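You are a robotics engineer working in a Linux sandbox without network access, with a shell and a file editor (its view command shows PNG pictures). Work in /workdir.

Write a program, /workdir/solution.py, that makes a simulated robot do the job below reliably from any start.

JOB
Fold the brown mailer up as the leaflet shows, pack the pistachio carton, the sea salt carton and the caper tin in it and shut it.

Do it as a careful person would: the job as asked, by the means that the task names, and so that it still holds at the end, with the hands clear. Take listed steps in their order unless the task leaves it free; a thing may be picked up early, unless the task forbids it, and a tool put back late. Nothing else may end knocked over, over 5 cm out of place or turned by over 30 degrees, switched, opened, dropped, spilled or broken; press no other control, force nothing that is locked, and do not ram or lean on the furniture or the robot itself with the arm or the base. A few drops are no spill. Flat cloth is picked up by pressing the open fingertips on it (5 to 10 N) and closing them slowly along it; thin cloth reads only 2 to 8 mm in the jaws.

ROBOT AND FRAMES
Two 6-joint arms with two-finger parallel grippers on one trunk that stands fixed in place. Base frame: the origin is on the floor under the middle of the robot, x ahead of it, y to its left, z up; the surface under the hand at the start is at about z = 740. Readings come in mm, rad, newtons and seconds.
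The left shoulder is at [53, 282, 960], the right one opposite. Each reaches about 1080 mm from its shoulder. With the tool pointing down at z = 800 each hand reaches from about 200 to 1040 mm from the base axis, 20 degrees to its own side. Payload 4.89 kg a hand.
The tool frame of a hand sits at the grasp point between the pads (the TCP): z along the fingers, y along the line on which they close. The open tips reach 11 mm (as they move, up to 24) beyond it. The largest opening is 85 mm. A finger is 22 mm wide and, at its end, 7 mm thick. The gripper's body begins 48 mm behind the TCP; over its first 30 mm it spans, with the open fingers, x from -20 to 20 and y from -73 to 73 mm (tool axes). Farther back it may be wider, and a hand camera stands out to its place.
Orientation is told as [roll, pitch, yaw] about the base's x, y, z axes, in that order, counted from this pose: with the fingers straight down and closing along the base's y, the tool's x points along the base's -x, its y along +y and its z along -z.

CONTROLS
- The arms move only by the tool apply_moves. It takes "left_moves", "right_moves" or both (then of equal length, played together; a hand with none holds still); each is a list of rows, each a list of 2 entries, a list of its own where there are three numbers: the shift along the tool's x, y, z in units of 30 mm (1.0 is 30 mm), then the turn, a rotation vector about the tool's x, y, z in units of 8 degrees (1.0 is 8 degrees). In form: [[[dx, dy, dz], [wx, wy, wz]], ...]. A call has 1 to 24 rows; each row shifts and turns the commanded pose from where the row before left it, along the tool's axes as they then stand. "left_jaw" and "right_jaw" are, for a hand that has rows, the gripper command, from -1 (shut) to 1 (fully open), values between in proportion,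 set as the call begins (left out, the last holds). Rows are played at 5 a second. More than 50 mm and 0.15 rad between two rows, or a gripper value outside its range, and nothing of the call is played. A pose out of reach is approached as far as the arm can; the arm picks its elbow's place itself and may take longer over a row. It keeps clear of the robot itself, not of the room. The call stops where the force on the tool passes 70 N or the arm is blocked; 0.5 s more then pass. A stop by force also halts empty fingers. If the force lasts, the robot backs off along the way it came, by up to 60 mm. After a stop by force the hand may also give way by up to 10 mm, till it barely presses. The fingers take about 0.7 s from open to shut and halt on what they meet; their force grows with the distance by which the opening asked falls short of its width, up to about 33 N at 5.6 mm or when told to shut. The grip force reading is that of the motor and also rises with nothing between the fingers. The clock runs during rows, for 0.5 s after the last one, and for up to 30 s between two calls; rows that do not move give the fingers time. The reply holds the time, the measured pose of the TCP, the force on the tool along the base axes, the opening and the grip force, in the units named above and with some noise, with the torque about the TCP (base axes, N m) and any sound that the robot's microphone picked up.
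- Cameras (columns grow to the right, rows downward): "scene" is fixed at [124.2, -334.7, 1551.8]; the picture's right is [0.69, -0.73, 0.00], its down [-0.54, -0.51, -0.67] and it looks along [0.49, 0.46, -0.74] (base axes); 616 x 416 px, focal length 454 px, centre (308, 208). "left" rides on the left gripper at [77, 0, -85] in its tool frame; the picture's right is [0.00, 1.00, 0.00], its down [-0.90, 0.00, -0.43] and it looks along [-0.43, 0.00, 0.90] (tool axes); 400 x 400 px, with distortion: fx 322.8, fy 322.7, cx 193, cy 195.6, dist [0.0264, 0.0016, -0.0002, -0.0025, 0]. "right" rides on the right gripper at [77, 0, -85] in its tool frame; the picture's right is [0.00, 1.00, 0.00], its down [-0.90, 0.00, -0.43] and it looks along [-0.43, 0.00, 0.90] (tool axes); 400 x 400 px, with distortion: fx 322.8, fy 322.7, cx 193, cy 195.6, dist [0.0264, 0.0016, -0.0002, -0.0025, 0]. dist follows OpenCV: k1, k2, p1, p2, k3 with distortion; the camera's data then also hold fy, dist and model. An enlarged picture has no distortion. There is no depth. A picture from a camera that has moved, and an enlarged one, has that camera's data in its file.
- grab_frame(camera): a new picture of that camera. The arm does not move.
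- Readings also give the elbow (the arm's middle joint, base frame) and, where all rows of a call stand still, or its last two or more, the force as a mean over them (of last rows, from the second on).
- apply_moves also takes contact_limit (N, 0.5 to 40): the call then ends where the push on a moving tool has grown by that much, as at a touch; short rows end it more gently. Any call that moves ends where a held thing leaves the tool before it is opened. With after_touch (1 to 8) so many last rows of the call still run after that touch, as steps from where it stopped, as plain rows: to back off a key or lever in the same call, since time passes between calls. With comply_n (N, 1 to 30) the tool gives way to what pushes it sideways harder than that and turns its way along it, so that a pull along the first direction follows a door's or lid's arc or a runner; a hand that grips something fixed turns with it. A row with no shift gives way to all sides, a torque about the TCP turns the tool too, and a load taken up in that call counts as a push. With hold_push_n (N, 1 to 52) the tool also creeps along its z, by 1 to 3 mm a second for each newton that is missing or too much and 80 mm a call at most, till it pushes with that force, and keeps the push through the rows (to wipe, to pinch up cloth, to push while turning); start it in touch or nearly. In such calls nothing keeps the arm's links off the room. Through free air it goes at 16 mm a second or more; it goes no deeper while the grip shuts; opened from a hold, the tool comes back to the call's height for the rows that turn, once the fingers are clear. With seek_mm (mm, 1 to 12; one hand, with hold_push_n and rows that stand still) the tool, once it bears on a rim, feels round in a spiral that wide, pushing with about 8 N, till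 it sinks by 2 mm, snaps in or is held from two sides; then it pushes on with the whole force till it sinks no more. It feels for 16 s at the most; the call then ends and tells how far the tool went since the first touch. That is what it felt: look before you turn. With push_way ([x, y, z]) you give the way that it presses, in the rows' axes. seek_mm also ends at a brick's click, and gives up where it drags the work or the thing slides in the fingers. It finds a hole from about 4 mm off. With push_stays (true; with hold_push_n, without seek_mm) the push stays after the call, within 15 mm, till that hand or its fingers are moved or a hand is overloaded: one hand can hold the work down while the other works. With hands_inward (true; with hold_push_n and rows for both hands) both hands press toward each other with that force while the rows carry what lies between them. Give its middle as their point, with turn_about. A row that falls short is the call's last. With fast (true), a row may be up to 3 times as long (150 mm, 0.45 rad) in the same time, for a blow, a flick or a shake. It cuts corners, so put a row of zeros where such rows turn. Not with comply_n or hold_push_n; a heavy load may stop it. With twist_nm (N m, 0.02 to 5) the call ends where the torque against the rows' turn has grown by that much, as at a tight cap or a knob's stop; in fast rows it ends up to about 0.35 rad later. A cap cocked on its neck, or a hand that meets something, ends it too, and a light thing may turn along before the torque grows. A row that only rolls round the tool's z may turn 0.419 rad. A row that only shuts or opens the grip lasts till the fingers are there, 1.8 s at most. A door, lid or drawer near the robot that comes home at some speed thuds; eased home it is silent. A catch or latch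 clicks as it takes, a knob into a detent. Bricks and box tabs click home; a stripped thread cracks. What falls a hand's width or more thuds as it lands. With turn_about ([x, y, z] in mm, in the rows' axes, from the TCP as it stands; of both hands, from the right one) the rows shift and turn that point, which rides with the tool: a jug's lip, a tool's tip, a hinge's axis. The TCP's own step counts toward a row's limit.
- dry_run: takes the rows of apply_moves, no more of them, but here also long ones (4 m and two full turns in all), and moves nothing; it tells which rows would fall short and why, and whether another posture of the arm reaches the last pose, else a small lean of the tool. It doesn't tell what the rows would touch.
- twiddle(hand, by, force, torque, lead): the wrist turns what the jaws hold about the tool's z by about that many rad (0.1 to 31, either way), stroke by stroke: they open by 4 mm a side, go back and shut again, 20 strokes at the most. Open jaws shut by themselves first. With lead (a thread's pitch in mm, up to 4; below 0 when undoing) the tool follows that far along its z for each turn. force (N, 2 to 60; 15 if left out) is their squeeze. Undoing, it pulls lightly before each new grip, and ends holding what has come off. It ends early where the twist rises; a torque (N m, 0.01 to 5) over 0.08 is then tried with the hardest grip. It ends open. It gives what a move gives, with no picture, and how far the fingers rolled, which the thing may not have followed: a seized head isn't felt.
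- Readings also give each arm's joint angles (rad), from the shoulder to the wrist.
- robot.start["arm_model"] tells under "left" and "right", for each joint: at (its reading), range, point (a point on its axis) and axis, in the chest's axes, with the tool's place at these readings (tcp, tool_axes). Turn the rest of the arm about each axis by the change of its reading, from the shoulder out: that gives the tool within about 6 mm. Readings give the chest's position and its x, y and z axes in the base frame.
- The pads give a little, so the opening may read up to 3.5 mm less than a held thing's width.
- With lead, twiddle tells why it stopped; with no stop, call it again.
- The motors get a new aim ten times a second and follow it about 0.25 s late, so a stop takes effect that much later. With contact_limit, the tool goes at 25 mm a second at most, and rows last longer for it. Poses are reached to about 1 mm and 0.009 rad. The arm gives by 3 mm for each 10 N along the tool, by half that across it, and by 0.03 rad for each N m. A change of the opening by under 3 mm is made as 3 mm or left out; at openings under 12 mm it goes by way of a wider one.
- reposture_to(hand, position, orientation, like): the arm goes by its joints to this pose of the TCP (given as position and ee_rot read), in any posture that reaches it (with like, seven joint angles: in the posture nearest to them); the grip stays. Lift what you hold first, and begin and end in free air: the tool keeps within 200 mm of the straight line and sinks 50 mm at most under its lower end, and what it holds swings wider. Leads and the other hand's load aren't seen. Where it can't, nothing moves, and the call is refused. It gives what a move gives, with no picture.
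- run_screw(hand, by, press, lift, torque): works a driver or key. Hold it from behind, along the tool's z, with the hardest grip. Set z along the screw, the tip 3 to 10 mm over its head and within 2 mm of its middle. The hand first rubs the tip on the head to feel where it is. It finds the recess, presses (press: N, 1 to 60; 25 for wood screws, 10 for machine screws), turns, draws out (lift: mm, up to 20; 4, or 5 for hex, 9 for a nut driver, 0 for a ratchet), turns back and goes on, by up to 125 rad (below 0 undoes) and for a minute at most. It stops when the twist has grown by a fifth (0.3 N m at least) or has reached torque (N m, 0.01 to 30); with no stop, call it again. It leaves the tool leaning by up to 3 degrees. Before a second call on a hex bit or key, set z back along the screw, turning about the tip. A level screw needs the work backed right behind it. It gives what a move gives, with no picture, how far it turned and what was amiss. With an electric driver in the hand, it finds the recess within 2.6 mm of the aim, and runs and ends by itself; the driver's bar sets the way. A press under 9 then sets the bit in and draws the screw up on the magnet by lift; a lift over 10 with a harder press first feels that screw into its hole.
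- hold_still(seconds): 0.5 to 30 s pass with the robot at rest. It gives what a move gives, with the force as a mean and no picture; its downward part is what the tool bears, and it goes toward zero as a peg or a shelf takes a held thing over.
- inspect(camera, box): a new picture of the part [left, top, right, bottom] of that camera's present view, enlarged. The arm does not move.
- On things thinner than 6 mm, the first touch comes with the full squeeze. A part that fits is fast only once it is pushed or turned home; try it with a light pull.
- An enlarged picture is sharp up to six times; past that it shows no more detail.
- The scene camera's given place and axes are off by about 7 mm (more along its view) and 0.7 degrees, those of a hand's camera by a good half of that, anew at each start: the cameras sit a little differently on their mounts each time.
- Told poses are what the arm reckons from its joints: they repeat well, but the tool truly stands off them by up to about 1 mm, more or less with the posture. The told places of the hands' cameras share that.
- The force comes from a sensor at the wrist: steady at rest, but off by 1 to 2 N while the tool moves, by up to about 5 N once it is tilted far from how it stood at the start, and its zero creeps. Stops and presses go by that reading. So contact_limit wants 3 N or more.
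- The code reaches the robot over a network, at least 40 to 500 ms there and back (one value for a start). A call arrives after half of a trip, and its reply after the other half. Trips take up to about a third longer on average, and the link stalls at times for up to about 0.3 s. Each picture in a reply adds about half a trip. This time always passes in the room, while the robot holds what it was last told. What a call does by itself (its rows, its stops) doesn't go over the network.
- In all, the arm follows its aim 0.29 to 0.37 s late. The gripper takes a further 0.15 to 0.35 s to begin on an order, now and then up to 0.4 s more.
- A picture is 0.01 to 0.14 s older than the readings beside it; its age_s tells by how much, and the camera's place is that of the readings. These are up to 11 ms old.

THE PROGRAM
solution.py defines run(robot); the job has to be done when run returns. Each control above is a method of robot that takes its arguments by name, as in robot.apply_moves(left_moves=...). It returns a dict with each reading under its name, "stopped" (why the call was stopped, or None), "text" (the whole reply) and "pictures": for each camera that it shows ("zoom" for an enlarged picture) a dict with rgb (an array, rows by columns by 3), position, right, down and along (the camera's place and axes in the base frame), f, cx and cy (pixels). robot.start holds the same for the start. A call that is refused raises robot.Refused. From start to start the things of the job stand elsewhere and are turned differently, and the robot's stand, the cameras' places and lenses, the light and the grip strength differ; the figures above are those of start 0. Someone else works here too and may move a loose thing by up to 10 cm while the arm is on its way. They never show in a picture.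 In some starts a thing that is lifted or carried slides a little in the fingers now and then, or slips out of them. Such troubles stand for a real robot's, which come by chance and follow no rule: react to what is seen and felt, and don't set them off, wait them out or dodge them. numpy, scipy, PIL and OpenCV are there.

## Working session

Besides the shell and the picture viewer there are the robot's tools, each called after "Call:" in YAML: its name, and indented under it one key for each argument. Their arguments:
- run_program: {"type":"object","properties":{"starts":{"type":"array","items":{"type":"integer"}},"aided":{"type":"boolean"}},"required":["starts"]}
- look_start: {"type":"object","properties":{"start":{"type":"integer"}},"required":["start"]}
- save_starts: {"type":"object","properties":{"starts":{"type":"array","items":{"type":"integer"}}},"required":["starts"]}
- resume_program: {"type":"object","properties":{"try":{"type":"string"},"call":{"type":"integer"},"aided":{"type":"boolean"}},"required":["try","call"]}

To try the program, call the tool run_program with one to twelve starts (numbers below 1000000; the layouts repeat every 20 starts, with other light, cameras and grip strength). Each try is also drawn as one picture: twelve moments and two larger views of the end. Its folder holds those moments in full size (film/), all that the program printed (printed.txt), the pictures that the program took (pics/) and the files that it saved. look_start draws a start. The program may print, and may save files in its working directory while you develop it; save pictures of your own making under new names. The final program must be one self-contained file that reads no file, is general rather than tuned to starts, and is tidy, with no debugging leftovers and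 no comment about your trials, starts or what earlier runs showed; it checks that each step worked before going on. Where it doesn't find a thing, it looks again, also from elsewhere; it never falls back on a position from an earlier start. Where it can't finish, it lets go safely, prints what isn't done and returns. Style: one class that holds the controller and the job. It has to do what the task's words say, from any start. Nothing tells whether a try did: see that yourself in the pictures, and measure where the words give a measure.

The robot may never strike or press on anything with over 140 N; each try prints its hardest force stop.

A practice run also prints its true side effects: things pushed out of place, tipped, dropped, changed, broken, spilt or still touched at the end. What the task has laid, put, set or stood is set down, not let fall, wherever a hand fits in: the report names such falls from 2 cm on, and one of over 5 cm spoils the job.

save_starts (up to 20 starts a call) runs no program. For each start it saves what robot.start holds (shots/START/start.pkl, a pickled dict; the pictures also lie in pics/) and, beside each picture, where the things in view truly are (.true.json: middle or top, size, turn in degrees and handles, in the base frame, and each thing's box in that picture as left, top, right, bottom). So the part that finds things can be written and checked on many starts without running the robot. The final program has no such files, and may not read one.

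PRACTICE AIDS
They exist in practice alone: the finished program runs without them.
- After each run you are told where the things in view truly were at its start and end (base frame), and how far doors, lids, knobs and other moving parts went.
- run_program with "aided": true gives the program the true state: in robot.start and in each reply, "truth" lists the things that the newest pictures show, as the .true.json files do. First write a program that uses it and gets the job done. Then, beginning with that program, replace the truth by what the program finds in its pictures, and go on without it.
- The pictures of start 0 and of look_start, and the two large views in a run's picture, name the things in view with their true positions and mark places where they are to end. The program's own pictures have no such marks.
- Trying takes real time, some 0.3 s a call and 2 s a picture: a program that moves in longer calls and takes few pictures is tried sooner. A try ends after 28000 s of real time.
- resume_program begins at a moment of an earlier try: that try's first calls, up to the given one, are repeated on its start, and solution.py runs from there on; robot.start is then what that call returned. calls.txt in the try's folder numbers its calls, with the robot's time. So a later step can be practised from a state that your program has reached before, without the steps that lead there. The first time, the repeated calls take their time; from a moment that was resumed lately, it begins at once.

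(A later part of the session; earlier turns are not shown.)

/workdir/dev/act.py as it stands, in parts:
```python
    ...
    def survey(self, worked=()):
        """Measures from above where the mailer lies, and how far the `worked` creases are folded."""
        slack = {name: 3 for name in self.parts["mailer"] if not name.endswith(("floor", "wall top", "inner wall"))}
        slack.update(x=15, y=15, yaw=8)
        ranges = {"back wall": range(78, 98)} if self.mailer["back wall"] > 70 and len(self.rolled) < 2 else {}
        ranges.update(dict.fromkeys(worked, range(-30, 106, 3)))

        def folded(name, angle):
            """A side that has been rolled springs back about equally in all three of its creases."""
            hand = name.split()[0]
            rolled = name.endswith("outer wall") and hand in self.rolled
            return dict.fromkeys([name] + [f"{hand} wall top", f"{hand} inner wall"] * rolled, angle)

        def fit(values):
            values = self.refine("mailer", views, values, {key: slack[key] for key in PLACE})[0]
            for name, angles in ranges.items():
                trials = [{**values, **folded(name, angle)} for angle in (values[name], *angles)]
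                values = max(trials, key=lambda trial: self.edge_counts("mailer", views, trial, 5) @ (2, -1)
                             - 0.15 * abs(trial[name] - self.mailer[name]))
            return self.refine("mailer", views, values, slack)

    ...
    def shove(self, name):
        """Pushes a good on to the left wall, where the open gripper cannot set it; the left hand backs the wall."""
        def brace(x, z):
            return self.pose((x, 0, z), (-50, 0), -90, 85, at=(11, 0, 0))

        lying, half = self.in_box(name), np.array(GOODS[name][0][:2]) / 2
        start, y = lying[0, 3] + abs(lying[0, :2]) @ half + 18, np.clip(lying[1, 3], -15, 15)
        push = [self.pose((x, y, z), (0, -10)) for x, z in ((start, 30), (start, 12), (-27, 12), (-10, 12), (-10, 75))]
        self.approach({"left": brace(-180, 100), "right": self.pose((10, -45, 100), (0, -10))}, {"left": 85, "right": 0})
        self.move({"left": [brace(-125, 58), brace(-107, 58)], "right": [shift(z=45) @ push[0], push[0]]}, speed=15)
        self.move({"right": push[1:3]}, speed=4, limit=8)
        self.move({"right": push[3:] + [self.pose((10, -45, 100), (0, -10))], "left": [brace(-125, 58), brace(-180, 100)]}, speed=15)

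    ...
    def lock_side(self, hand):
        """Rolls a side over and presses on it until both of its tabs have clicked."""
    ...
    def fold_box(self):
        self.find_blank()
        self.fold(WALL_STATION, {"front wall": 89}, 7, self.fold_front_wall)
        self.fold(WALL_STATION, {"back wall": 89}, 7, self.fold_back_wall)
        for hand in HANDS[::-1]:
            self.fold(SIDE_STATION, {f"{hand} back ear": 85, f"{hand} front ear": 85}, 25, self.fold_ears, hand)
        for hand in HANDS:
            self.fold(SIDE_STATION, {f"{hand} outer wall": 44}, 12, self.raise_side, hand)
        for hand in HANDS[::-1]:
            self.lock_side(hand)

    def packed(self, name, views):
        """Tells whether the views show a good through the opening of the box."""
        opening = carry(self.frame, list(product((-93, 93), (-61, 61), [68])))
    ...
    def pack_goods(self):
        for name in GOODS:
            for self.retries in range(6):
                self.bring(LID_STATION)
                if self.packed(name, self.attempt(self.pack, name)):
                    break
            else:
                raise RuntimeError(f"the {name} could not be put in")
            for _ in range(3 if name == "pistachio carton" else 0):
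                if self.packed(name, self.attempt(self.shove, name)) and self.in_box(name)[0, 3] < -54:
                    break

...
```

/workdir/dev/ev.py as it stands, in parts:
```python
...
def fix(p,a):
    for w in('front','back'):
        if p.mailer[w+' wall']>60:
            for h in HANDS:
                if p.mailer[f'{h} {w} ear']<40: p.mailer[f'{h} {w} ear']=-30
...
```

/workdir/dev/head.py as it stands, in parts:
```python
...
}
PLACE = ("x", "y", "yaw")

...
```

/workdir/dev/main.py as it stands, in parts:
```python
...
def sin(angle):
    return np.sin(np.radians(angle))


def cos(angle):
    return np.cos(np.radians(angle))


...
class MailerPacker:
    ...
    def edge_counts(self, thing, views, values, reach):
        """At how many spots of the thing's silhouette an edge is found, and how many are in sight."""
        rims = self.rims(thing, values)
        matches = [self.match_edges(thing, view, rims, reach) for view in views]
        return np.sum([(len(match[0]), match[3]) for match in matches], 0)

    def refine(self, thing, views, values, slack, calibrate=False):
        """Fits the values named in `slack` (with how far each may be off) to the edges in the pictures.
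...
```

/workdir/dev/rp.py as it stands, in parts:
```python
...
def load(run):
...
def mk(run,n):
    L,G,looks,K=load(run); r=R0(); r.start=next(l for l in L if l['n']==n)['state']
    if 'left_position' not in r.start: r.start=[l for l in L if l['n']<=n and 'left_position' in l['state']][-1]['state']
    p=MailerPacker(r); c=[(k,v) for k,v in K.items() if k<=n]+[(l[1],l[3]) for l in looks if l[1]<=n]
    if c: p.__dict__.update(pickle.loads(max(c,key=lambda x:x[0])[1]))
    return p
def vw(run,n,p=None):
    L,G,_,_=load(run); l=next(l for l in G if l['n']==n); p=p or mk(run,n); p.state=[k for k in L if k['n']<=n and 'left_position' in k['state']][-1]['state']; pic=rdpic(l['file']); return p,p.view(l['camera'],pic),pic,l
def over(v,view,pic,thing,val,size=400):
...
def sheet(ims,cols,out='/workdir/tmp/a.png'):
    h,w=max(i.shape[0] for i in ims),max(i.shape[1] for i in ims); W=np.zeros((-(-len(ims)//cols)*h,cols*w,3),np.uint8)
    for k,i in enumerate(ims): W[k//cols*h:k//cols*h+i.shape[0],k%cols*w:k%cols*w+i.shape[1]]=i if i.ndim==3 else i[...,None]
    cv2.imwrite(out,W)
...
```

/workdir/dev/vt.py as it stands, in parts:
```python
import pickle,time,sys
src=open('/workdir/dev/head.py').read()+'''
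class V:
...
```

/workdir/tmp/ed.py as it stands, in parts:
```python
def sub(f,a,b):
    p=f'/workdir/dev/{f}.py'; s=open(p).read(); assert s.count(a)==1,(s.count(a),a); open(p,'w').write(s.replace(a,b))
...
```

```bash
cd /workdir && cat dev/aid.py dev/job.py dev/j8.py dev/mk.py dev/rp.py dev/ev.py dev/evg.py dev/lg.py dev/out.sh; ls runs | tail -20
```

```text
import pickle; KEPT={}; RESUME=None
np.set_printoptions(precision=1,suppress=True,linewidth=200)
PIV={'back wall':(0,64),'front wall':(0,-64),'left outer wall':(-103.3,0),'right outer wall':(103.3,0)}
FLAT={'back wall':(0,98),'lid':(0,194.5),'front wall':(0,-98),'tuck flap':(0,287.3)}; ROOT={'lid':'back wall','tuck flap':'back wall'}
for sn,sg in(('left',-1),('right',1)):
    for n,(x,y,r) in {'back ear':(128.7,96.8,'back wall'),'front ear':(128.7,-96.8,'front wall'),'outer wall':(137.4,0,0),'wall top':(174.8,0,0),'inner wall':(211.6,0,0),'lid wing':(117.3,195.3,'back wall')}.items():
        FLAT[sn+' '+n]=(sg*x,y); ROOT[sn+' '+n]=r or sn+' outer wall'
AB=lambda n:''.join(w[0] for w in n.split()) if ' ' in n else n
class Spy:
    def __init__(s,r): s.r=r; s.start=r.start; s.Refused=r.Refused; s.n=0; s.cur={}; s.all={}; s.log=[]; s.upd(r.start,'start',{})
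    def upd(s,r,n,k):
        if r.get('truth'): s.cur={t['name'].replace('brown mailer','').strip():t for t in r['truth']}
        s.all.update(s.cur)
        import inspect; where=[f'{f.function}:{f.lineno}' for f in inspect.stack(0)[2:7]]
        s.log.append(dict(n=s.n,call=n,where=where,camera=k.get('camera'),state={a:b for a,b in r.items() if a not in('pictures','truth','arm_model')},truth=dict(s.cur)))
        for ln in r['text'].split('\n'):
            if any(k in ln for k in('out of reach','sound','heard','stopped','click')) and n!='dry_run' and 'left the tool' not in ln: print('  !!',s.n,ln[:100])
        return r
    def __getattr__(s,n):
        def f(**k): s.n+=1; return s.upd(getattr(s.r,n)(**k),n,k)
        return f
class Noted(MailerPacker):
    old={}; looks=[]
    def dump(s):
        KEPT[s.robot.n]=pickle.dumps({k:v for k,v in s.__dict__.items() if k not in('robot','state','parts')}); pickle.dump(KEPT,open('kept.pkl','wb'))
        pickle.dump((s.robot.log,s.looks),open('log.pkl','wb'))
    def mark(s,kind,*a): s.looks.append((kind,s.robot.n,a,pickle.dumps({k:v for k,v in s.__dict__.items() if k not in('robot','state','parts')})))
    def survey(s,*a): s.mark('survey',*a); return super().survey(*a)
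    def glance(s,*a): s.mark('glance',*a); return super().glance(*a)
    def find_blank(s): super().find_blank(); s.note('found')
    def attempt(s,action,*a,**k):
        try: return super().attempt(action,*a,**k)
        finally: s.note(action.__name__+''.join('_'+x[:4] for x in a if isinstance(x,str)))
    def note(s,tag):
        c={}
        for l in s.robot.log[-2:]: c.update(l['truth'])
        o=''; m=s.mailer
        if '' in c:
            t=(*c['']['centre'][:2],c['']['yaw']); e=[wrap(m[k]-v) for k,v in zip(PLACE,t)]
            if np.abs(np.subtract(t,s.old.get('',0))).max()>2: o+=' M=%.0f,%.0f,%.0f'%t; s.old['']=t
            if np.abs(e).max()>1.8: o+=' OFF(%.1f,%.1f,%.1f)'%tuple(e)
            for n,t in sorted(c.items()):
                if 'now' in t and abs(t['now']-s.old.get(n,0))>3.5: o+=f" {AB(n)}={t['now']:.0f}"+(f"(saw {m[n]:.0f})" if abs(m[n]-t['now'])>4 else ''); s.old[n]=t['now']
                if n in GOODS:
                    if n in s.old and np.abs(np.subtract(t['centre'],s.old[n])).max()>6: o+=' %s@%.0f,%.0f,%.0f/%.0f'%(AB(n),*carry(np.linalg.inv(s.frame),t['centre']),wrap(t['yaw']-m['yaw'],180))
                    s.old[n]=t['centre']
        else:
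            for n,v in m.items():
                if abs(v-s.old.get(n,0))>5: o+=f' {AB(n)}~{v:.0f}'; s.old[n]=v
        s.dump(); print(f"#{s.robot.n} t={s.state['time_s']:.0f} {tag}{o}")
def run(robot):
    p=Noted(Spy(robot))
    if RESUME: p.robot.n=RESUME[0]; p.__dict__.update(pickle.loads(RESUME[1]))
    try: job(p)
    except Exception:
        import traceback; t=traceback.format_exc(); print("enough" if "enough" in t else t[-500:])
    p.dump(); print(' '*3000)
def job(p):
    note=p.note; seen={}
    def limited(tag):
        note(tag); seen[tag]=seen.get(tag,0)+1
        if seen[tag]>=(6 if 'slide' in tag else 3): raise ValueError('enough')
    Noted.note=lambda s,tag:limited(tag)
    p.work()
def job(p):
    note=p.note; seen={}
    def limited(tag):
        note(tag); seen[tag]=seen.get(tag,0)+1
        if seen[tag]>=3: raise ValueError('enough')
    Noted.note=lambda s,tag:limited(tag)
    p.close_lid()
"""python3 dev/mk.py [final | JOB [RUN CALL]]: builds dev/main.py and solution.py (final, or with the logging harness and a noted call's state)"""
import sys,pickle,glob
R=lambda *ns:''.join(open(f'/workdir/dev/{n}.py').read() for n in ns)
s=R('head','ctl','see','act'); open('/workdir/dev/main.py','w').write(s)
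if len(sys.argv)>1:
    if sys.argv[1]!='final': s+=R('aid',sys.argv[1])
    if len(sys.argv)>2:
        K=pickle.load(open(glob.glob(f'/workdir/runs/{sys.argv[2]}/kept.pkl')[0],'rb')); n=int(sys.argv[3]); s+=f'\nRESUME=({n},{K[n]!r})\n'
    open('/workdir/solution.py','w').write(s)
"""Replay helpers: load(run) -> list of grab_frame entries with pic, state, truth; mk(run,n) -> packer with belief near call n"""
import pickle,glob,json,sys,os
import numpy as np,cv2
from PIL import Image
os.system('python3 /workdir/dev/mk.py')
exec(open('/workdir/dev/main.py').read()); np.set_printoptions(precision=2,suppress=True,linewidth=200)
def rdpic(f):
    p=json.load(open(f[:-4]+'.json')); p['rgb']=np.array(Image.open(f).convert('RGB')); return p
_c={}
def load(run):
    if run not in _c:
        L,looks=pickle.load(open(f'/workdir/runs/{run}/log.pkl','rb')); G=[l for l in L if l['call']=='grab_frame']
        fs=sorted(f for f in glob.glob(f'/workdir/runs/{run}/pics/*.png') if not os.path.basename(f).startswith('000'))
        fs=fs[-len(G):]
        for l,f in zip(G,fs): assert l['camera'] in f,(l['n'],f); l['file']=f
        allt={}
        for l in L: allt.update(l['truth']); l['all']=dict(allt)
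        _c[run]=(L,G,looks,pickle.load(open(f'/workdir/runs/{run}/kept.pkl','rb')))
    return _c[run]
class R0:
    class Refused(Exception): pass
def mk(run,n):
    L,G,looks,K=load(run); r=R0(); r.start=next(l for l in L if l['n']==n)['state']
    if 'left_position' not in r.start: r.start=[l for l in L if l['n']<=n and 'left_position' in l['state']][-1]['state']
    p=MailerPacker(r); c=[(k,v) for k,v in K.items() if k<=n]+[(l[1],l[3]) for l in looks if l[1]<=n]
    if c: p.__dict__.update(pickle.loads(max(c,key=lambda x:x[0])[1]))
    return p
def vw(run,n,p=None):
    L,G,_,_=load(run); l=next(l for l in G if l['n']==n); p=p or mk(run,n); p.state=[k for k in L if k['n']<=n and 'left_position' in k['state']][-1]['state']; pic=rdpic(l['file']); return p,p.view(l['camera'],pic),pic,l
def over(v,view,pic,thing,val,size=400):
    lens=np.array([(view['focal'][0],0,view['centre'][0]),(0,view['focal'][1],view['centre'][1]),(0,0,1)])
    im=cv2.undistort(np.asarray(pic['rgb'])[...,::-1].copy(),lens,np.array(pic.get('dist',np.zeros(5)))); im[~view['seen']]//=2
    k=size/im.shape[1]; im=cv2.resize(im,None,fx=k,fy=k,interpolation=cv2.INTER_AREA if k<1 else cv2.INTER_CUBIC)
    if val is None: return im
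    R=v.rims(thing,val); P,d=v.project(view,np.concatenate(R)[:,0]); us=np.isin(np.arange(len(P)),v.match_edges(thing,view,R,3)[0]); sh=us
    for p,a,b,dd in zip(P,sh,us,d):
        if dd>10: cv2.circle(im,tuple(int(x) for x in np.rint((p+.5)*k-.5)),1 if a else 0,(0,200,0) if b else (0,0,255) if a else (0,0,255),-1)
    return im
def sheet(ims,cols,out='/workdir/tmp/a.png'):
    h,w=max(i.shape[0] for i in ims),max(i.shape[1] for i in ims); W=np.zeros((-(-len(ims)//cols)*h,cols*w,3),np.uint8)
    for k,i in enumerate(ims): W[k//cols*h:k//cols*h+i.shape[0],k%cols*w:k%cols*w+i.shape[1]]=i if i.ndim==3 else i[...,None]
    cv2.imwrite(out,W)
def who(l): return [x.split(':')[0] for x in l['where'] if x.split(':')[0] not in('view','<listcomp>')][:2]
"""python3 dev/ev.py RUNS... : re-run find_blank + all surveys offline, report errors"""
import os; os.environ['OMP_NUM_THREADS']=os.environ['OPENBLAS_NUM_THREADS']='1'
import sys; sys.path.insert(0,'/workdir/dev')
from rp import *
import time
cv2.setNumThreads(1)
exec(open('/workdir/dev/vt.py').read().split("    return im\n")[1])
AB=lambda n:''.join(w[0] for w in n.split()) if ' ' in n else n
def feeder(p,run,n):
    L,G,_,_=load(run); q=[l['n'] for l in G if l['n']>n]
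    def lookout(*a):
        if len(q)<2 or who(next(l for l in G if l['n']==q[0]))[0]!='lookout': raise RuntimeError('more pics')
        return [vw(run,q.pop(0),p)[1] for _ in range(2)]
    p.lookout=lookout
def one(chain):
    out=[]; cal=None
    for run in chain.split('+'):
        L,G,looks,K=load(run)
        if cal is None:
            p=mk(run,0); p.robot.start=dict(p.robot.start,pictures={c:rdpic(f'/workdir/runs/{run}/pics/000_{c}.png') for c in('scene','right','left')}); feeder(p,run,0); p.find_blank(); cal=(p.mounts,p.white); cur=dict(p.mailer); curs={}
            out.append((run,9,'found',dict(zip(PLACE,wrap(np.array([p.mailer[k] for k in PLACE])-tframe(L[9]['all'])))),[m.round(1) for m in p.mounts.values()][:2]))
        else: cur=curs[max(k for k in curs if k<=L[1]['n'])]; last=pickle.loads(K0[L[1]['n']-1])['mailer']
        K0=K
        for kind,n,a,b in looks:
            p=mk(run,n); p.__dict__.update(pickle.loads(b)); p.mounts,p.white=cal; old=pickle.loads(K[max([k for k in K if k<=n])])['mailer'] if min(K)<=n else last; last=old; p.mailer={k:cur[k] if v==old[k] else v for k,v in p.mailer.items()}; fix(p,a); sh=[]; rf=p.refine
            def refine(*a,**k): r=rf(*a,**k); sh.append(r); return r
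            p.refine=refine
            if kind=='glance':
                if 'G' not in FL: continue
                q=[l['n'] for l in G if l['n']>n]; V=[vw(run,k,p)[1] for k in q[:2]]; p.view=lambda h:V.pop(0); p.wary=False; p.glance()
                out.append((run,n,'glance',{'gd':p.distance(sh[-1][0],p.mailer)},sh[-1][1])); continue
            feeder(p,run,n); fix(p,a)
            try: p.survey(*a)
            except RuntimeError as e: out.append((run,n,'LOST',{},sh[-1][1])); continue
            c={}; curs[n]=cur=dict(p.mailer)
            for l in L:
                if n<l['n']<=n+3: c.update(l['truth'])
            e={AB(k):p.mailer[k]-t['now'] for k,t in c.items() if 'now' in t and not k.endswith(('top','inner wall')) and (k in a[0] or k=='back wall')}
            if '' in c: e.update(zip(PLACE,wrap(np.array([p.mailer[k] for k in PLACE])-tframe(c))))
            out.append((run,n,','.join(map(AB,a[0])),e,sh[-1][1]))
    return out
def fix(p,a):
    for w in('front','back'):
        if p.mailer[w+' wall']>60:
            for h in HANDS:
                if p.mailer[f'{h} {w} ear']<40: p.mailer[f'{h} {w} ear']=-30
FL=[a for a in sys.argv[1:] if len(a)==1]
if __name__=='__main__':
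    from multiprocessing import Pool
    t=time.time(); R=sum(Pool(2).map(one,[a for a in sys.argv[1:] if len(a)>1],1),[]); E={}
    for run,n,tag,e,sh in R:
        for k,v in e.items(): E.setdefault(k[1:] if len(k)==3 and k[0] in 'lr' and k!='lid' else k,[]).append(v)
        bad={k:round(float(v),1) for k,v in e.items() if abs(v)>(2 if k in PLACE else 3.5 if k=='gd' else 12 if k.endswith('e') else 6)}
        if tag=='found':
            if 'M' in FL: print(run,sh)
        elif bad or tag=='LOST' or sh<(0.55 if tag=='glance' else 0.75): print(run[1:3]+'/'+run[9:],n,tag,bad,round(sh,2),end='; ')
    print(); print(' '.join(f'{k}:{np.mean(v):.1f}±{np.std(v):.1f}' for k,v in E.items()),'share',np.percentile([r[4] for r in R if r[2] not in('found','glance')],(0,10,50)).round(2),f'{time.time()-t:.0f}s')
"""goods: offline check of spot_good / packed on saved pictures"""
import os; os.environ['OMP_NUM_THREADS']=os.environ['OPENBLAS_NUM_THREADS']='1'
import sys; sys.path.insert(0,'/workdir/dev')
from rp import *
cv2.setNumThreads(1)
def one(r):
  L,G,looks,K=load(r); out=[]; first=min([l['n'] for l in G if who(l)[0]=='find_good'],default=1e9)
  for l in G:
    w=who(l)[0]; n=l['n']
    if n<first or w=='glance' or (w=='lookout' and l['camera']=='left'): continue
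    for name in GOODS:
        p=mk(r,n); p.brink=getattr(p,'brink',210); V=[vw(r,k,p)[1] for k in([n-1,n] if w=='lookout' else [n])]
        if name not in l['all']: continue
        t=l['all'][name]; tv=dict(x=t['centre'][0],y=t['centre'][1],z=t['centre'][2]-740-GOODS[name][0][2]/2,yaw=t['yaw']+90*('pist' in name))
        S=p.silhouette(V[-1],p.rims(name,tv))>0; vis=(S&V[-1]['seen']).sum()
        rf=p.refine; sh=[]
        def refine(*a,**k): x=rf(*a,**k); sh.append((x[1],p.fill(name,a[1],x[0]))); return x
        p.refine=refine; inb=np.all(abs(carry(np.linalg.inv(p.frame),t['centre'])[:2])<(100,64))
        if w=='lookout':
            if p.mailer['lid']>30: continue
            ok=p.packed(name,V); want=inb
        elif w=='find_good': p.goods.pop(name,0); ok=p.spot_good(name,V); want=None if 0<vis<1300 or inb else vis>0
        else:
            if np.linalg.norm((p.measured(l['camera'])[:3,3]-t['centre'])[:2])>35: continue
            p.goods[name]={**tv,'x':tv['x']+2,'y':tv['y']-1}; ok=p.spot_good(name,V,tv['z'] if w=='pack' else None); want=True
        e=[p.goods[name][k]-tv[k] for k in'xy']+[0 if 'tin' in name else wrap(p.goods[name]['yaw']-tv['yaw'],180)] if ok else [0]*3
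        out.append((r,n,w,name[:4],bool(ok),want,np.round(e,1),np.round(sh[-1],2)))
  return out
from multiprocessing import Pool
R=sum(Pool(2).map(one,sys.argv[1:],1),[]); E={}
for r,n,w,name,ok,want,e,sh in R:
    if (want is not None and ok!=want) or abs(e).max()>(12 if w=='find_good' else 3.5): print(r,n,w,name,ok,want,e,sh)
    if ok and want: E.setdefault((w,name),[]).append([*abs(e),*sh])
for k,v in sorted(E.items()): v=np.array(v); print(k,len(v),'err',v[:,:3].max(0),'min share,fill',v[:,3:].min(0))
"""python3 dev/lg.py RUN FROM TO [crease abbreviations]"""
import sys,pickle,numpy as np,glob
L,_=pickle.load(open(glob.glob(f'/workdir/runs/{sys.argv[1]}/log.pkl')[0],'rb')); AB=lambda n:''.join(w[0] for w in n.split()) if ' ' in n else n
S=lambda v:','.join(f'{x:.0f}' for x in v); M=None
for l in L:
    M=l['truth'].get('',M)
    if int(sys.argv[2])<=l['n']<=int(sys.argv[3]) and l['call'] in('apply_moves','hold_still'):
        s=l['state']; a=np.radians(M['yaw']); R=np.array([[np.cos(a),-np.sin(a),0],[np.sin(a),np.cos(a),0],[0,0,1]]); o=np.r_[M['centre'][:2],740]
        w=[x for x in l['where'] if x.split(':')[0] not in('move','play')][0]
        print(l['n'],w,'M',S([*M['centre'],M['yaw'],M['tilt']]),*[f"{h[0].upper()} {S((s[h+'_position']-o)@R)} F {S(s[h+'_wrist_force']@R)} g{s[h+'_finger_gap']:.0f}" for h in('left','right')],*[f"{AB(n)}={t['now']:.0f}" if 'now' in t else f"{AB(n)}@{S((t['centre']-o)@R)}/{t.get('tilt')}" for n,t in sorted(l['truth'].items()) if AB(n) in sys.argv[4:]],'STOP '+s['stopped'][:60] if s['stopped'] else '')
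cd /workdir; N=${1:-$(ls runs | tail -1 | cut -c1-3)}; for R in runs/${N}*; do echo "== $R"; grep -v '^ *$' $R/printed.txt | grep -v -E "${2:-^zzz}" | sed 's/the force on the tool //; s/: stopped in row.*//; s/ (the readings.*//; s/changed by as much.*/touch/; s/, approached as far as the arm can//; s/ t=[0-9]*//' | cut -c1-150 | tr '\n' ';' | tr -s ' '; echo; done
030_start16
030_start3
031_start11
031_start15
031_start16
031_start18
031_start4
031_start5
032_start15
033_start15
034_start0
034_start1
034_start10
034_start12
034_start13
034_start14
034_start2
034_start6
034_start7
034_start9
```

```bash
cd /workdir && python3 dev/lg.py 034_start12 382 425 lid tf bw fw llw rlw low row | cut -d' ' -f1,2,5- | cut -c1-200
```

```text
383 travel:234 L -238,112,124 F -1,-1,-2 g0 R -32,94,288 F -0,-1,0 g62 bw=89 llw=92 low=90 lid=-1 rlw=92 tf=35 
386 approach:565 L -239,112,124 F -1,-1,-1 g0 R -32,94,287 F -0,-1,0 g62 bw=89 llw=92 low=90 lid=-1 rlw=92 tf=35 
387 back_up:965 L -43,111,58 F -1,-1,-2 g0 R -32,94,286 F -0,-1,0 g62 bw=89 llw=92 low=90 lid=-1 rlw=92 tf=35 
388 back_up:966 L -44,84,58 F -1,-0,-2 g0 R -32,93,286 F -0,-1,0 g62 bw=89 fw=90 llw=92 low=90 lid=-1 rlw=92 tf=35 
389 shut:994 L -45,84,58 F -1,-1,-2 g0 R -31,54,242 F -0,-0,2 g62 bw=91 fw=90 llw=92 low=90 lid=6 rlw=92 tf=45 
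390 shut:994 L -45,84,58 F -1,-0,-2 g0 R -32,31,212 F 1,-1,5 g62 bw=91 fw=90 llw=92 low=90 lid=12 rlw=92 tf=77 
391 shut:994 L -45,84,58 F -1,-1,-2 g0 R -32,8,189 F 2,-1,5 g62 bw=91 fw=90 llw=92 low=90 lid=24 rlw=92 tf=88 
392 shut:994 L -45,82,58 F -1,-1,-2 g0 R -32,-5,166 F 0,-2,4 g62 bw=91 fw=90 llw=92 low=90 lid=35 rlw=92 tf=97 
393 shut:994 L -46,80,58 F -1,0,-2 g0 R -32,-20,138 F 1,-3,4 g62 bw=91 fw=90 llw=92 low=90 lid=49 rlw=92 tf=105 
394 shut:994 L -46,80,58 F -1,1,-1 g0 R -31,-27,120 F 1,-4,3 g62 bw=91 fw=90 llw=92 low=90 lid=59 rlw=92 tf=108 
395 shut:994 L -46,80,58 F -1,0,-1 g0 R -31,-30,108 F 0,-4,7 g64 bw=91 fw=90 llw=92 low=90 lid=68 rlw=92 tf=104 
396 shut:999 L -46,81,58 F -1,-0,-2 g0 R -31,-29,103 F 2,-3,8 g64 bw=91 fw=90 llw=92 low=90 lid=76 rlw=92 tf=101 
397 shut:999 L -44,81,58 F -1,-1,-2 g0 R -31,-28,104 F 3,4,17 g65 bw=91 fw=90 llw=92 low=90 lid=76 rlw=92 tf=101 
398 shut:999 L -44,81,58 F -1,-1,-2 g0 R -31,-26,104 F 2,6,22 g67 bw=91 fw=90 llw=92 low=90 lid=76 rlw=92 tf=101 
399 shut:999 L -45,81,58 F -1,-1,-2 g0 R -31,-25,103 F 3,6,24 g69 bw=91 fw=90 llw=92 low=90 lid=76 rlw=92 tf=101 
400 shut:999 L -46,80,58 F -1,-1,-2 g0 R -33,-30,96 F -1,-2,16 g68 bw=91 fw=90 llw=93 low=90 lid=76 rlw=92 tf=100 
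401 shut:1001 L -46,81,58 F -1,-1,-1 g0 R -32,-30,134 F -0,-0,-0 g62 bw=90 fw=90 llw=92 low=90 lid=76 rlw=92 tf=100 STOP stopped in row 4 (right hand): the held thing left the tool;
402 shut:1001 L -46,81,58 F -1,-1,-2 g0 R -32,-30,146 F -0,-0,-0 g61 bw=90 fw=90 llw=92 low=90 lid=76 rlw=92 tf=100 
403 shut:1001 L -46,81,58 F -1,-1,-2 g0 R -32,-30,160 F -1,0,-0 g61 bw=90 fw=90 llw=92 low=90 lid=76 rlw=92 tf=100 
404 shut:1002 L -241,105,124 F -1,-1,-2 g0 R -32,-30,160 F -0,-0,0 g61 bw=90 fw=90 llw=92 low=90 lid=76 rlw=92 tf=100 
405 withdraw:261 L -278,113,148 F -1,-2,-1 g0 R -23,-20,203 F -1,0,0 g61 bw=90 fw=90 llw=92 low=90 lid=76 rlw=92 tf=100 
406 withdraw:263 L -278,113,305 F -1,-1,-2 g0 R -23,-19,304 F -0,-0,0 g61 bw=90 fw=90 llw=92 low=90 lid=76 rlw=92 tf=100 
407 lookout:484 L -140,2,336 F -0,-0,-0 g85 R 140,12,336 F -0,-0,0 g85 llw=92 low=90 lid=76 rlw=92 row=90 
410 side_views:489 L -217,-16,174 F -0,-1,-0 g85 R 218,-14,174 F -0,-2,0 g85 llw=92 low=90 rlw=92 row=90 
413 withdraw:261 L -244,-17,210 F -0,-1,-1 g85 R 244,-14,211 F -0,-2,-0 g85 llw=92 low=90 rlw=92 row=90 
414 withdraw:263 L -244,-17,305 F -1,-1,-1 g85 R 244,-14,305 F 0,-2,-0 g85 llw=92 low=90 rlw=92 row=90 
415 travel:234 L -243,-18,310 F -0,-1,-0 g85 R 25,-52,170 F -0,-0,0 g0 bw=90 fw=90 llw=92 lid=76 rlw=92 row=90 tf=100 
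418 approach:565 L -243,-18,310 F -0,-1,-1 g85 R 25,-51,148 F -0,-0,1 g0 bw=90 fw=90 llw=92 lid=76 rlw=92 row=90 tf=100 
419 press_lid:1010 L -241,-18,310 F -0,-1,-1 g85 R 26,-51,124 F 1,1,6 g0 bw=90 fw=90 llw=93 lid=77 rlw=92 row=90 tf=100 STOP stopped in row 18 (right hand): the force on the tool change
420 press_lid:1011 L -241,-18,310 F -0,-1,-1 g85 R 26,-51,146 F 0,0,-0 g0 bw=90 fw=90 llw=92 lid=77 rlw=92 row=90 tf=100 
421 withdraw:261 L -241,-18,310 F -0,-1,-1 g85 R 26,-58,191 F -0,-0,-0 g0 bw=90 fw=90 llw=92 lid=77 rlw=92 row=90 tf=100 
422 withdraw:263 L -241,-18,310 F -0,-1,-1 g85 R 26,-58,305 F -0,-0,-0 g0 bw=90 fw=90 llw=92 lid=77 rlw=92 row=90 tf=100 
423 lookout:484 L -140,5,335 F -1,-0,0 g85 R 140,15,335 F -1,-1,0 g85 llw=92 low=90 lid=77 rlw=92 row=90 
```

```bash
cd /workdir && cat > tmp/q1.py <<'E'
import pickle,glob,numpy as np
np.set_printoptions(precision=1,suppress=True,linewidth=200)
AB=lambda n:''.join(w[0] for w in n.split()) if ' ' in n else n
for r in sorted(glob.glob('/workdir/runs/034*'))+['/workdir/runs/033_start15']:
    L,_=pickle.load(open(r+'/log.pkl','rb')); M=None; allt={}
    rows=[]
    for l in L:
        M=l['truth'].get('',M); allt.update(l['truth'])
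        if l['call']=='apply_moves' and any(x.startswith('shut') for x in l['where']) and allt['lid']['now']>55:
            s=l['state']; a=np.radians(M['yaw']); R=np.array([[np.cos(a),-np.sin(a),0],[np.sin(a),np.cos(a),0],[0,0,1]]); o=np.r_[M['centre'][:2],740]
            if not rows:
                rows.append(' '.join(f"{AB(n)}@{','.join('%.0f'%v for v in (np.array(allt[n]['centre'])-o)@R)}/{(allt[n]['yaw']-M['yaw']+45)%90-45:.0f}" for n in ('pistachio carton','sea salt carton','caper tin'))+' '+' '.join(f"{AB(n)}={allt[n]['now']:.0f}" for n in('front wall','back wall','left outer wall','right outer wall','left lid wing','right lid wing'))+'\n')
            F=np.array(s['right_wrist_force'])@R
            rows.append(f"{allt['lid']['now']:.0f}/{allt['tuck flap']['now']:.0f}/fw{allt['front wall']['now']:.0f}(F{F[1]:.0f},{F[2]:.0f})")
    if rows: print(r[-11:],*rows)
E
python3 tmp/q1.py
```

```text
/034_start1 pc@-61,-2,14/1 ssc@22,27,13/-1 ct@21,-27,13/39 fw=90 bw=91 low=90 row=90 llw=91 rlw=92
 56/110/fw90(F-3,3) 67/107/fw90(F-4,7) 76/101/fw90(F-5,8) 88/92/fw89(F-1,2) 88/92/fw89(F-0,1) 90/90/fw89(F2,4) 91/89/fw89(F-0,6) 91/89/fw89(F4,11) 91/89/fw89(F-0,-0) 91/89/fw89(F-0,-1)
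034_start12 pc@-64,-6,14/2 ssc@20,29,13/0 ct@21,-27,13/-40 fw=90 bw=91 low=90 row=90 llw=92 rlw=92
 59/108/fw90(F-4,3) 68/104/fw90(F-4,7) 76/101/fw90(F-3,8) 76/101/fw90(F4,17) 76/101/fw90(F6,22) 76/101/fw90(F6,24) 76/100/fw90(F-2,16) 76/100/fw90(F-0,-0) 76/100/fw90(F-0,-0) 76/100/fw90(F0,-0) 76/100/fw90(F-0,0)
034_start13 pc@-63,-1,14/1 ssc@22,28,13/0 ct@21,-27,13/-27 fw=90 bw=91 low=90 row=90 llw=91 rlw=98
 59/108/fw90(F-3,3) 69/104/fw90(F-4,6) 76/101/fw90(F-3,8) 86/93/fw89(F-1,2) 86/93/fw89(F-0,2) 91/89/fw89(F2,4) 91/89/fw89(F1,7) 91/89/fw89(F4,10) 91/89/fw89(F0,0) 91/89/fw89(F-1,0)
034_start14 pc@-62,1,14/1 ssc@21,31,13/0 ct@22,-24,13/38 fw=90 bw=91 low=90 row=90 llw=92 rlw=92
 60/108/fw90(F-3,2) 67/105/fw90(F-4,6) 75/101/fw90(F-4,7) 88/92/fw89(F-0,1) 88/92/fw89(F-0,-1) 90/89/fw89(F-0,2) 91/89/fw89(F2,7) 91/89/fw89(F4,8) 91/89/fw89(F-0,-1) 91/89/fw89(F-0,-1)
/034_start2 pc@-63,-0,14/1 ssc@20,30,13/0 ct@20,-21,13/-26 fw=90 bw=91 low=90 row=90 llw=91 rlw=92
 59/110/fw90(F-4,3) 66/107/fw90(F-4,7) 75/104/fw90(F-3,9) 87/92/fw90(F0,1) 87/92/fw90(F1,1) 90/90/fw89(F2,4) 91/88/fw89(F2,8) 91/89/fw89(F5,11) 91/89/fw89(F0,1) 91/89/fw89(F0,0)
/034_start6 pc@-62,-0,14/1 ssc@21,30,13/0 ct@21,-26,13/-28 fw=90 bw=91 low=90 row=90 llw=93 rlw=95
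 60/109/fw90(F-4,2) 70/105/fw90(F-4,4) 77/100/fw90(F-4,8) 88/92/fw89(F0,2) 88/92/fw89(F1,1) 91/89/fw89(F1,2) 91/89/fw89(F2,7) 91/89/fw89(F4,10) 91/89/fw89(F0,-0) 91/89/fw89(F0,0)
/034_start9 pc@-63,0,14/1 ssc@21,30,13/-1 ct@20,-35,13/13 fw=90 bw=91 low=90 row=90 llw=93 rlw=92
 59/107/fw90(F-3,3) 70/103/fw90(F-3,4) 76/101/fw90(F-3,10) 76/101/fw90(F4,19) 76/101/fw90(F7,24) 76/101/fw90(F3,27) 76/100/fw90(F-2,16) 74/101/fw90(F-0,0) 74/101/fw90(F0,0) 74/101/fw90(F-0,1) 74/101/fw90(F-0,1)
033_start15 pc@-62,-2,14/1 ssc@21,28,13/0 ct@21,-26,13/35 fw=90 bw=91 low=90 row=90 llw=93 rlw=92
 59/109/fw90(F-3,3) 67/111/fw89(F-1,5) 74/108/fw89(F-1,9) 76/102/fw89(F-1,17) 78/99/fw89(F1,21) 91/89/fw89(F-1,3) 91/89/fw89(F1,7) 91/89/fw89(F3,7) 91/89/fw89(F-0,-0) 91/89/fw89(F1,0)
```

```bash
cd /workdir && cat > tmp/q2.py <<'E'
import sys; sys.path.insert(0,'/workdir/dev')
from rp import *
ims=[]
for run in ('034_start7','034_start1'):
    L,G,looks,K=load(run)
    n=[n for kind,n,a,b in looks if kind=='survey' and 'tuck flap' in a[0] and 'lid' not in a[0]][0]
    for k in [l['n'] for l in G if l['n']>n][:2]:
        p,v,pic,l=vw(run,k); ims.append(over(p,v,pic,'mailer',{**p.mailer,'tuck flap':36}))
        ims.append(cv2.cvtColor(np.clip(v['looks']['mailer']*120+36,0,255).astype(np.uint8),cv2.COLOR_GRAY2BGR))
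        print(run,k,np.percentile(pic['rgb'].reshape(-1,3),(50,90,99),axis=0).tolist())
sheet(ims,4)
E
python3 tmp/q2.py
```

```text
034_start7 397 [[150.0, 143.0, 132.0], [209.0, 205.0, 199.0], [241.0, 229.0, 209.0]]
034_start7 398 [[144.0, 131.0, 117.0], [216.0, 207.0, 196.0], [255.0, 250.0, 223.0]]
034_start1 381 [[171.0, 176.0, 173.0], [189.0, 196.0, 199.0], [200.0, 203.0, 207.0]]
034_start1 382 [[202.0, 196.0, 181.0], [234.0, 229.0, 218.0], [241.0, 236.0, 225.0]]
```

View /workdir/tmp/a.png

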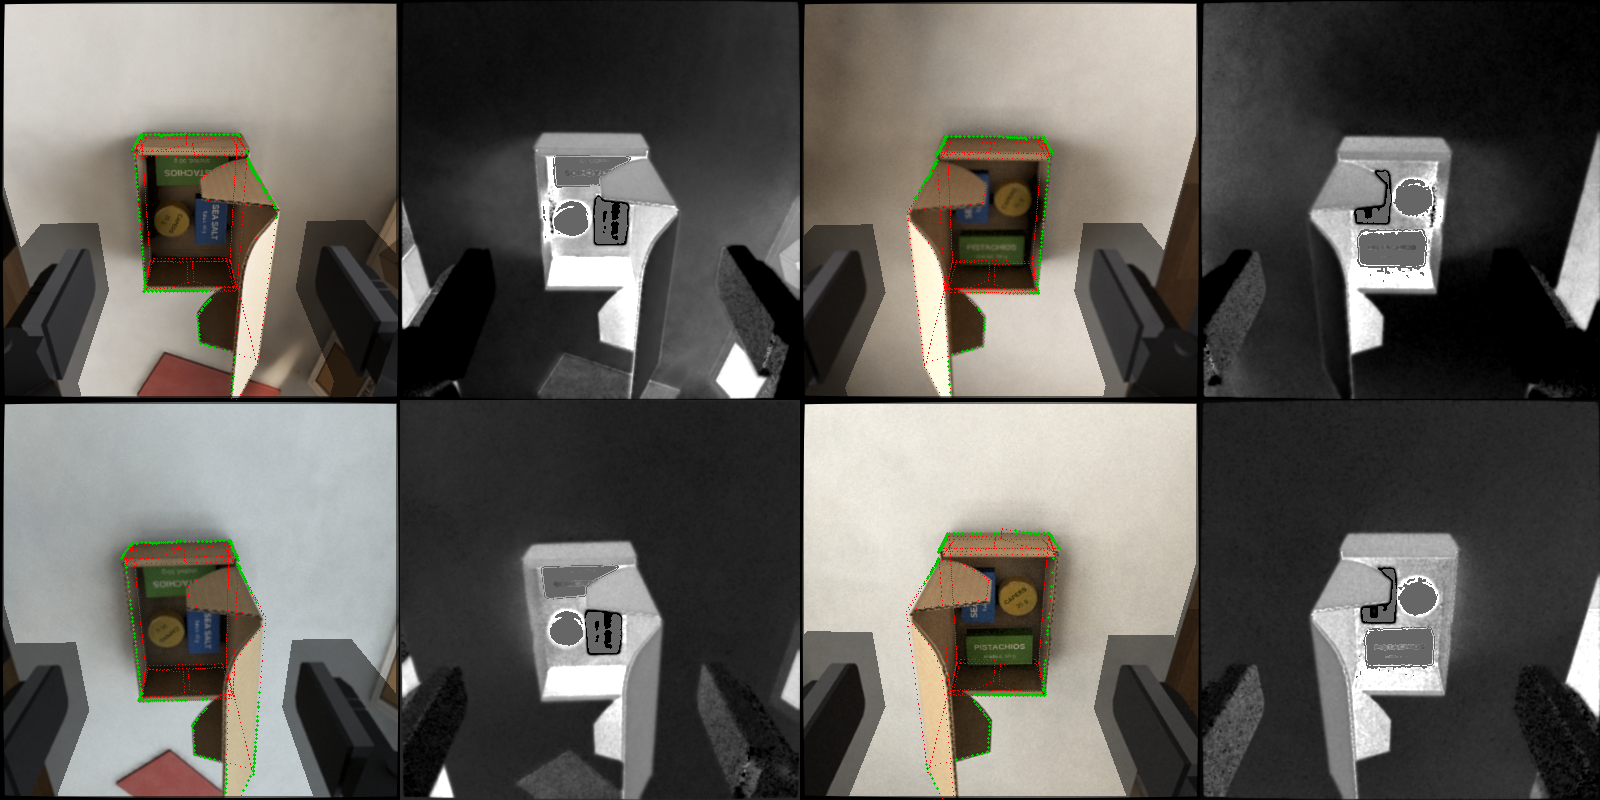

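```bash
cd /workdir/tmp && cat > e.py <<'E'
from ed import *
A='/workdir/dev/act.py'
sub(A,'''        ranges = {"back wall": range(78, 98)} if self.mailer["back wall"] > 70 and len(self.rolled) < 2 else {}
''','''        ranges = {name: range(78, 98) for name in LONG_WALLS if self.mailer[name] > 70 and len(self.rolled) < 2}
''')
sub(A,'@ (2, -1)','@ (1.3, -0.3)')
sub(A,'''            self.lock_side(hand)

''','''            self.lock_side(hand)
        self.mailer.update(dict.fromkeys(LONG_WALLS, 90))

''')
sub('/workdir/dev/head.py','PLACE = (','LONG_WALLS = ("front wall", "back wall")\nPLACE = (')
sub(A,'(-27, 12), (-10, 12)','(-21.5, 12), (-10, 12)')
sub(A,'[0, 3] < -54','[0, 3] < -53')
V='/workdir/dev/ev.py'
sub(V,"[0]!='lookout': raise","[0] not in('lookout','side_views'): raise")
sub(V,"    p.lookout=lookout","    p.lookout=p.side_views=lookout; p.withdraw=lambda:0")
sub(V,"def fix(p,a):\n","def fix(p,a):\n    if len(p.rolled)==2 and not any('outer' in k for k in (a[0] if a else ['outer'])): p.mailer.update(dict.fromkeys(LONG_WALLS,90))\n")
sub(V,"or k=='back wall')","or k in LONG_WALLS)")
sub(V,"            c={}; curs[n]","            c={k:v for k,v in L[n-L[0]['n']]['all'].items() if k=='lid' and k in a[0]} if L[1]['n']==1 else {}; curs[n]")
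E
cat ed.py; python3 e.py; cd ..; time python3 dev/ev.py $(cd runs; ls -d 034*)
```

```text
def sub(f,a,b):
    p=f'/workdir/dev/{f}.py'; s=open(p).read(); assert s.count(a)==1,(s.count(a),a); open(p,'w').write(s.replace(a,b))
def meth(f,name,new):
    import re
    p=f'/workdir/dev/{f}.py'; s=open(p).read(); m=re.search(r'\n    def '+name+r'\(.*?(?=\n\n    (def |@|# ---)|\n\n\ndef run|\Z)',s,re.S); assert m,name
    open(p,'w').write(s[:m.start()]+'\n'+new.strip('\n')+(s[m.end():] or '\n\n'))Traceback (most recent call last):
  File "/workdir/tmp/e.py", line 3, in <module>
    sub(A,'''        ranges = {"back wall": range(78, 98)} if self.mailer["back wall"] > 70 and len(self.rolled) < 2 else {}
    ~~~^^^^^^^^^^^^^^^^^^^^^^^^^^^^^^^^^^^^^^^^^^^^^^^^^^^^^^^^^^^^^^^^^^^^^^^^^^^^^^^^^^^^^^^^^^^^^^^^^^^^^^^^^^^^^^^^^^^^^
    ''','''        ranges = {name: range(78, 98) for name in LONG_WALLS if self.mailer[name] > 70 and len(self.rolled) < 2}
    ^^^^^^^^^^^^^^^^^^^^^^^^^^^^^^^^^^^^^^^^^^^^^^^^^^^^^^^^^^^^^^^^^^^^^^^^^^^^^^^^^^^^^^^^^^^^^^^^^^^^^^^^^^^^^^^^^^^^^^^
    ''')
    ^^^^
  File "/workdir/tmp/ed.py", line 2, in sub
    p=f'/workdir/dev/{f}.py'; s=open(p).read(); assert s.count(a)==1,(s.count(a),a); open(p,'w').write(s.replace(a,b))
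                                ~~~~^^^
FileNotFoundError: [Errno 2] No such file or directory: '/workdir/dev//workdir/dev/act.py.py'
multiprocessing.pool.RemoteTraceback: 
"""
Traceback (most recent call last):
  File "/workdir/dev/ev.py", line 33, in one
    try: p.survey(*a)
         ~~~~~~~~^^^^
  File "<string>", line 542, in survey
  File "<string>", line 489, in side_views
  File "<string>", line 178, in move
  File "<string>", line 201, in play
AttributeError: 'R0' object has no attribute 'apply_moves'
"""

The above exception was the direct cause of the following exception:

Traceback (most recent call last):
  File "/workdir/dev/ev.py", line 50, in <module>
    t=time.time(); R=sum(Pool(2).map(one,[a for a in sys.argv[1:] if len(a)>1],1),[]); E={}
                         ~~~~~~~~~~~^^^^^^^^^^^^^^^^^^^^^^^^^^^^^^^^^^^^^^^^^^^^^
AttributeError: 'R0' object has no attribute 'apply_moves'

real	1m44.238s
user	3m17.913s
sys	0m1.200s
```

```bash
cd /workdir/tmp && sed -i "s#'/workdir/dev/act.py'#'act'#; s#'/workdir/dev/head.py'#'head'#; s#'/workdir/dev/ev.py'#'ev'#" e.py && python3 e.py && cd .. && time python3 dev/ev.py $(cd runs; ls -d 034*) 2>&1 | tail -5
```

```text
34/1 104 rbe,rfe {'rbe': 12.6} 0.99; 34/13 104 rbe,rfe {'rbe': 15.8} 0.99; 34/13 417 lid,tf {'lid': -6.5} 0.97; 34/13 433 lid,tf {'lid': -6.6} 0.97; 34/13 449 lid,tf {'lid': -6.6} 0.96; 34/13 465 lid,tf {'lid': -7.0} 0.96; 34/14 91 rbe,rfe {'rbe': 20.7} 0.99; 34/14 445 lid,tf {'lid': -6.0} 0.97; 34/2 426 lid,tf {'lid': -6.1} 0.96; 34/2 442 lid,tf {'lid': -6.3} 0.96; 34/6 391 tf {'tf': -17.0} 0.88; 34/6 417 lid,tf {'lid': -6.0} 0.95; 34/6 433 lid,tf {'lid': -6.0} 0.95; 34/6 449 lid,tf {'lid': -6.0} 0.95; 34/6 465 lid,tf {'lid': -6.4} 0.95; 34/9 415 lid,tf {'tf': -7.7} 0.99; 
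x:-0.2±0.4 y:0.1±0.4 yaw:-0.0±0.2 bw:0.1±0.3 fw:-0.1±0.3 be:6.6±6.0 fe:0.5±3.0 ow:0.4±0.5 lw:-1.3±0.6 tf:-2.2±5.4 lid:-4.6±2.4 share [0.79 0.97 0.99] 150s
real	2m30.329s
user	4m30.400s
sys	0m0.694s
```

```bash
cd /workdir && cat > tmp/q2.py <<'E'
import sys; sys.path.insert(0,'/workdir/dev')
from rp import *
ims=[]
for run,n,upd in (('034_start13',417,{'lid':90,'tuck flap':90}),('034_start12',406,{'lid':76,'tuck flap':100}),('034_start6',391,{'tuck flap':36})):
    L,G,looks,K=load(run)
    p=mk(run,n); p.mailer.update({**upd,'front wall':90,'back wall':90}); V=[]
    for k in [l['n'] for l in G if l['n']>n][:4 if 'lid' in upd else 2]:
        p,v,pic,l=vw(run,k,p); V.append((v,pic))
    p.mailer=p.refine('mailer',[v for v,_ in V],p.mailer,dict(x=15,y=15,yaw=8))[0]
    for v,pic in V: ims.append(over(p,v,pic,'mailer',p.mailer))
    nm='lid' if 'lid' in upd else 'tuck flap'
    print(run,[(a,*map(int,p.edge_counts('mailer',[v for v,_ in V],{**p.mailer,nm:a},5))) for a in (range(72,100,3) if nm=='lid' else range(6,50,3))])
sheet(ims,4)
E
python3 tmp/q2.py
```

```text
034_start13 [(72, 949, 1158), (75, 1048, 1211), (78, 1193, 1304), (81, 1204, 1264), (84, 1266, 1291), (87, 1214, 1218), (90, 1033, 1035), (93, 1033, 1035), (96, 1033, 1035), (99, 1033, 1035)]
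034_start12 [(72, 1106, 1176), (75, 1186, 1220), (78, 1225, 1251), (81, 1187, 1244), (84, 1116, 1269), (87, 952, 1200), (90, 910, 1048), (93, 910, 1048), (96, 910, 1048), (99, 910, 1048)]
034_start6 [(6, 494, 572), (9, 520, 573), (12, 527, 582), (15, 526, 631), (18, 523, 628), (21, 521, 627), (24, 521, 627), (27, 534, 625), (30, 534, 626), (33, 519, 625), (36, 510, 625), (39, 509, 624), (42, 509, 625), (45, 506, 626), (48, 505, 627)]
```

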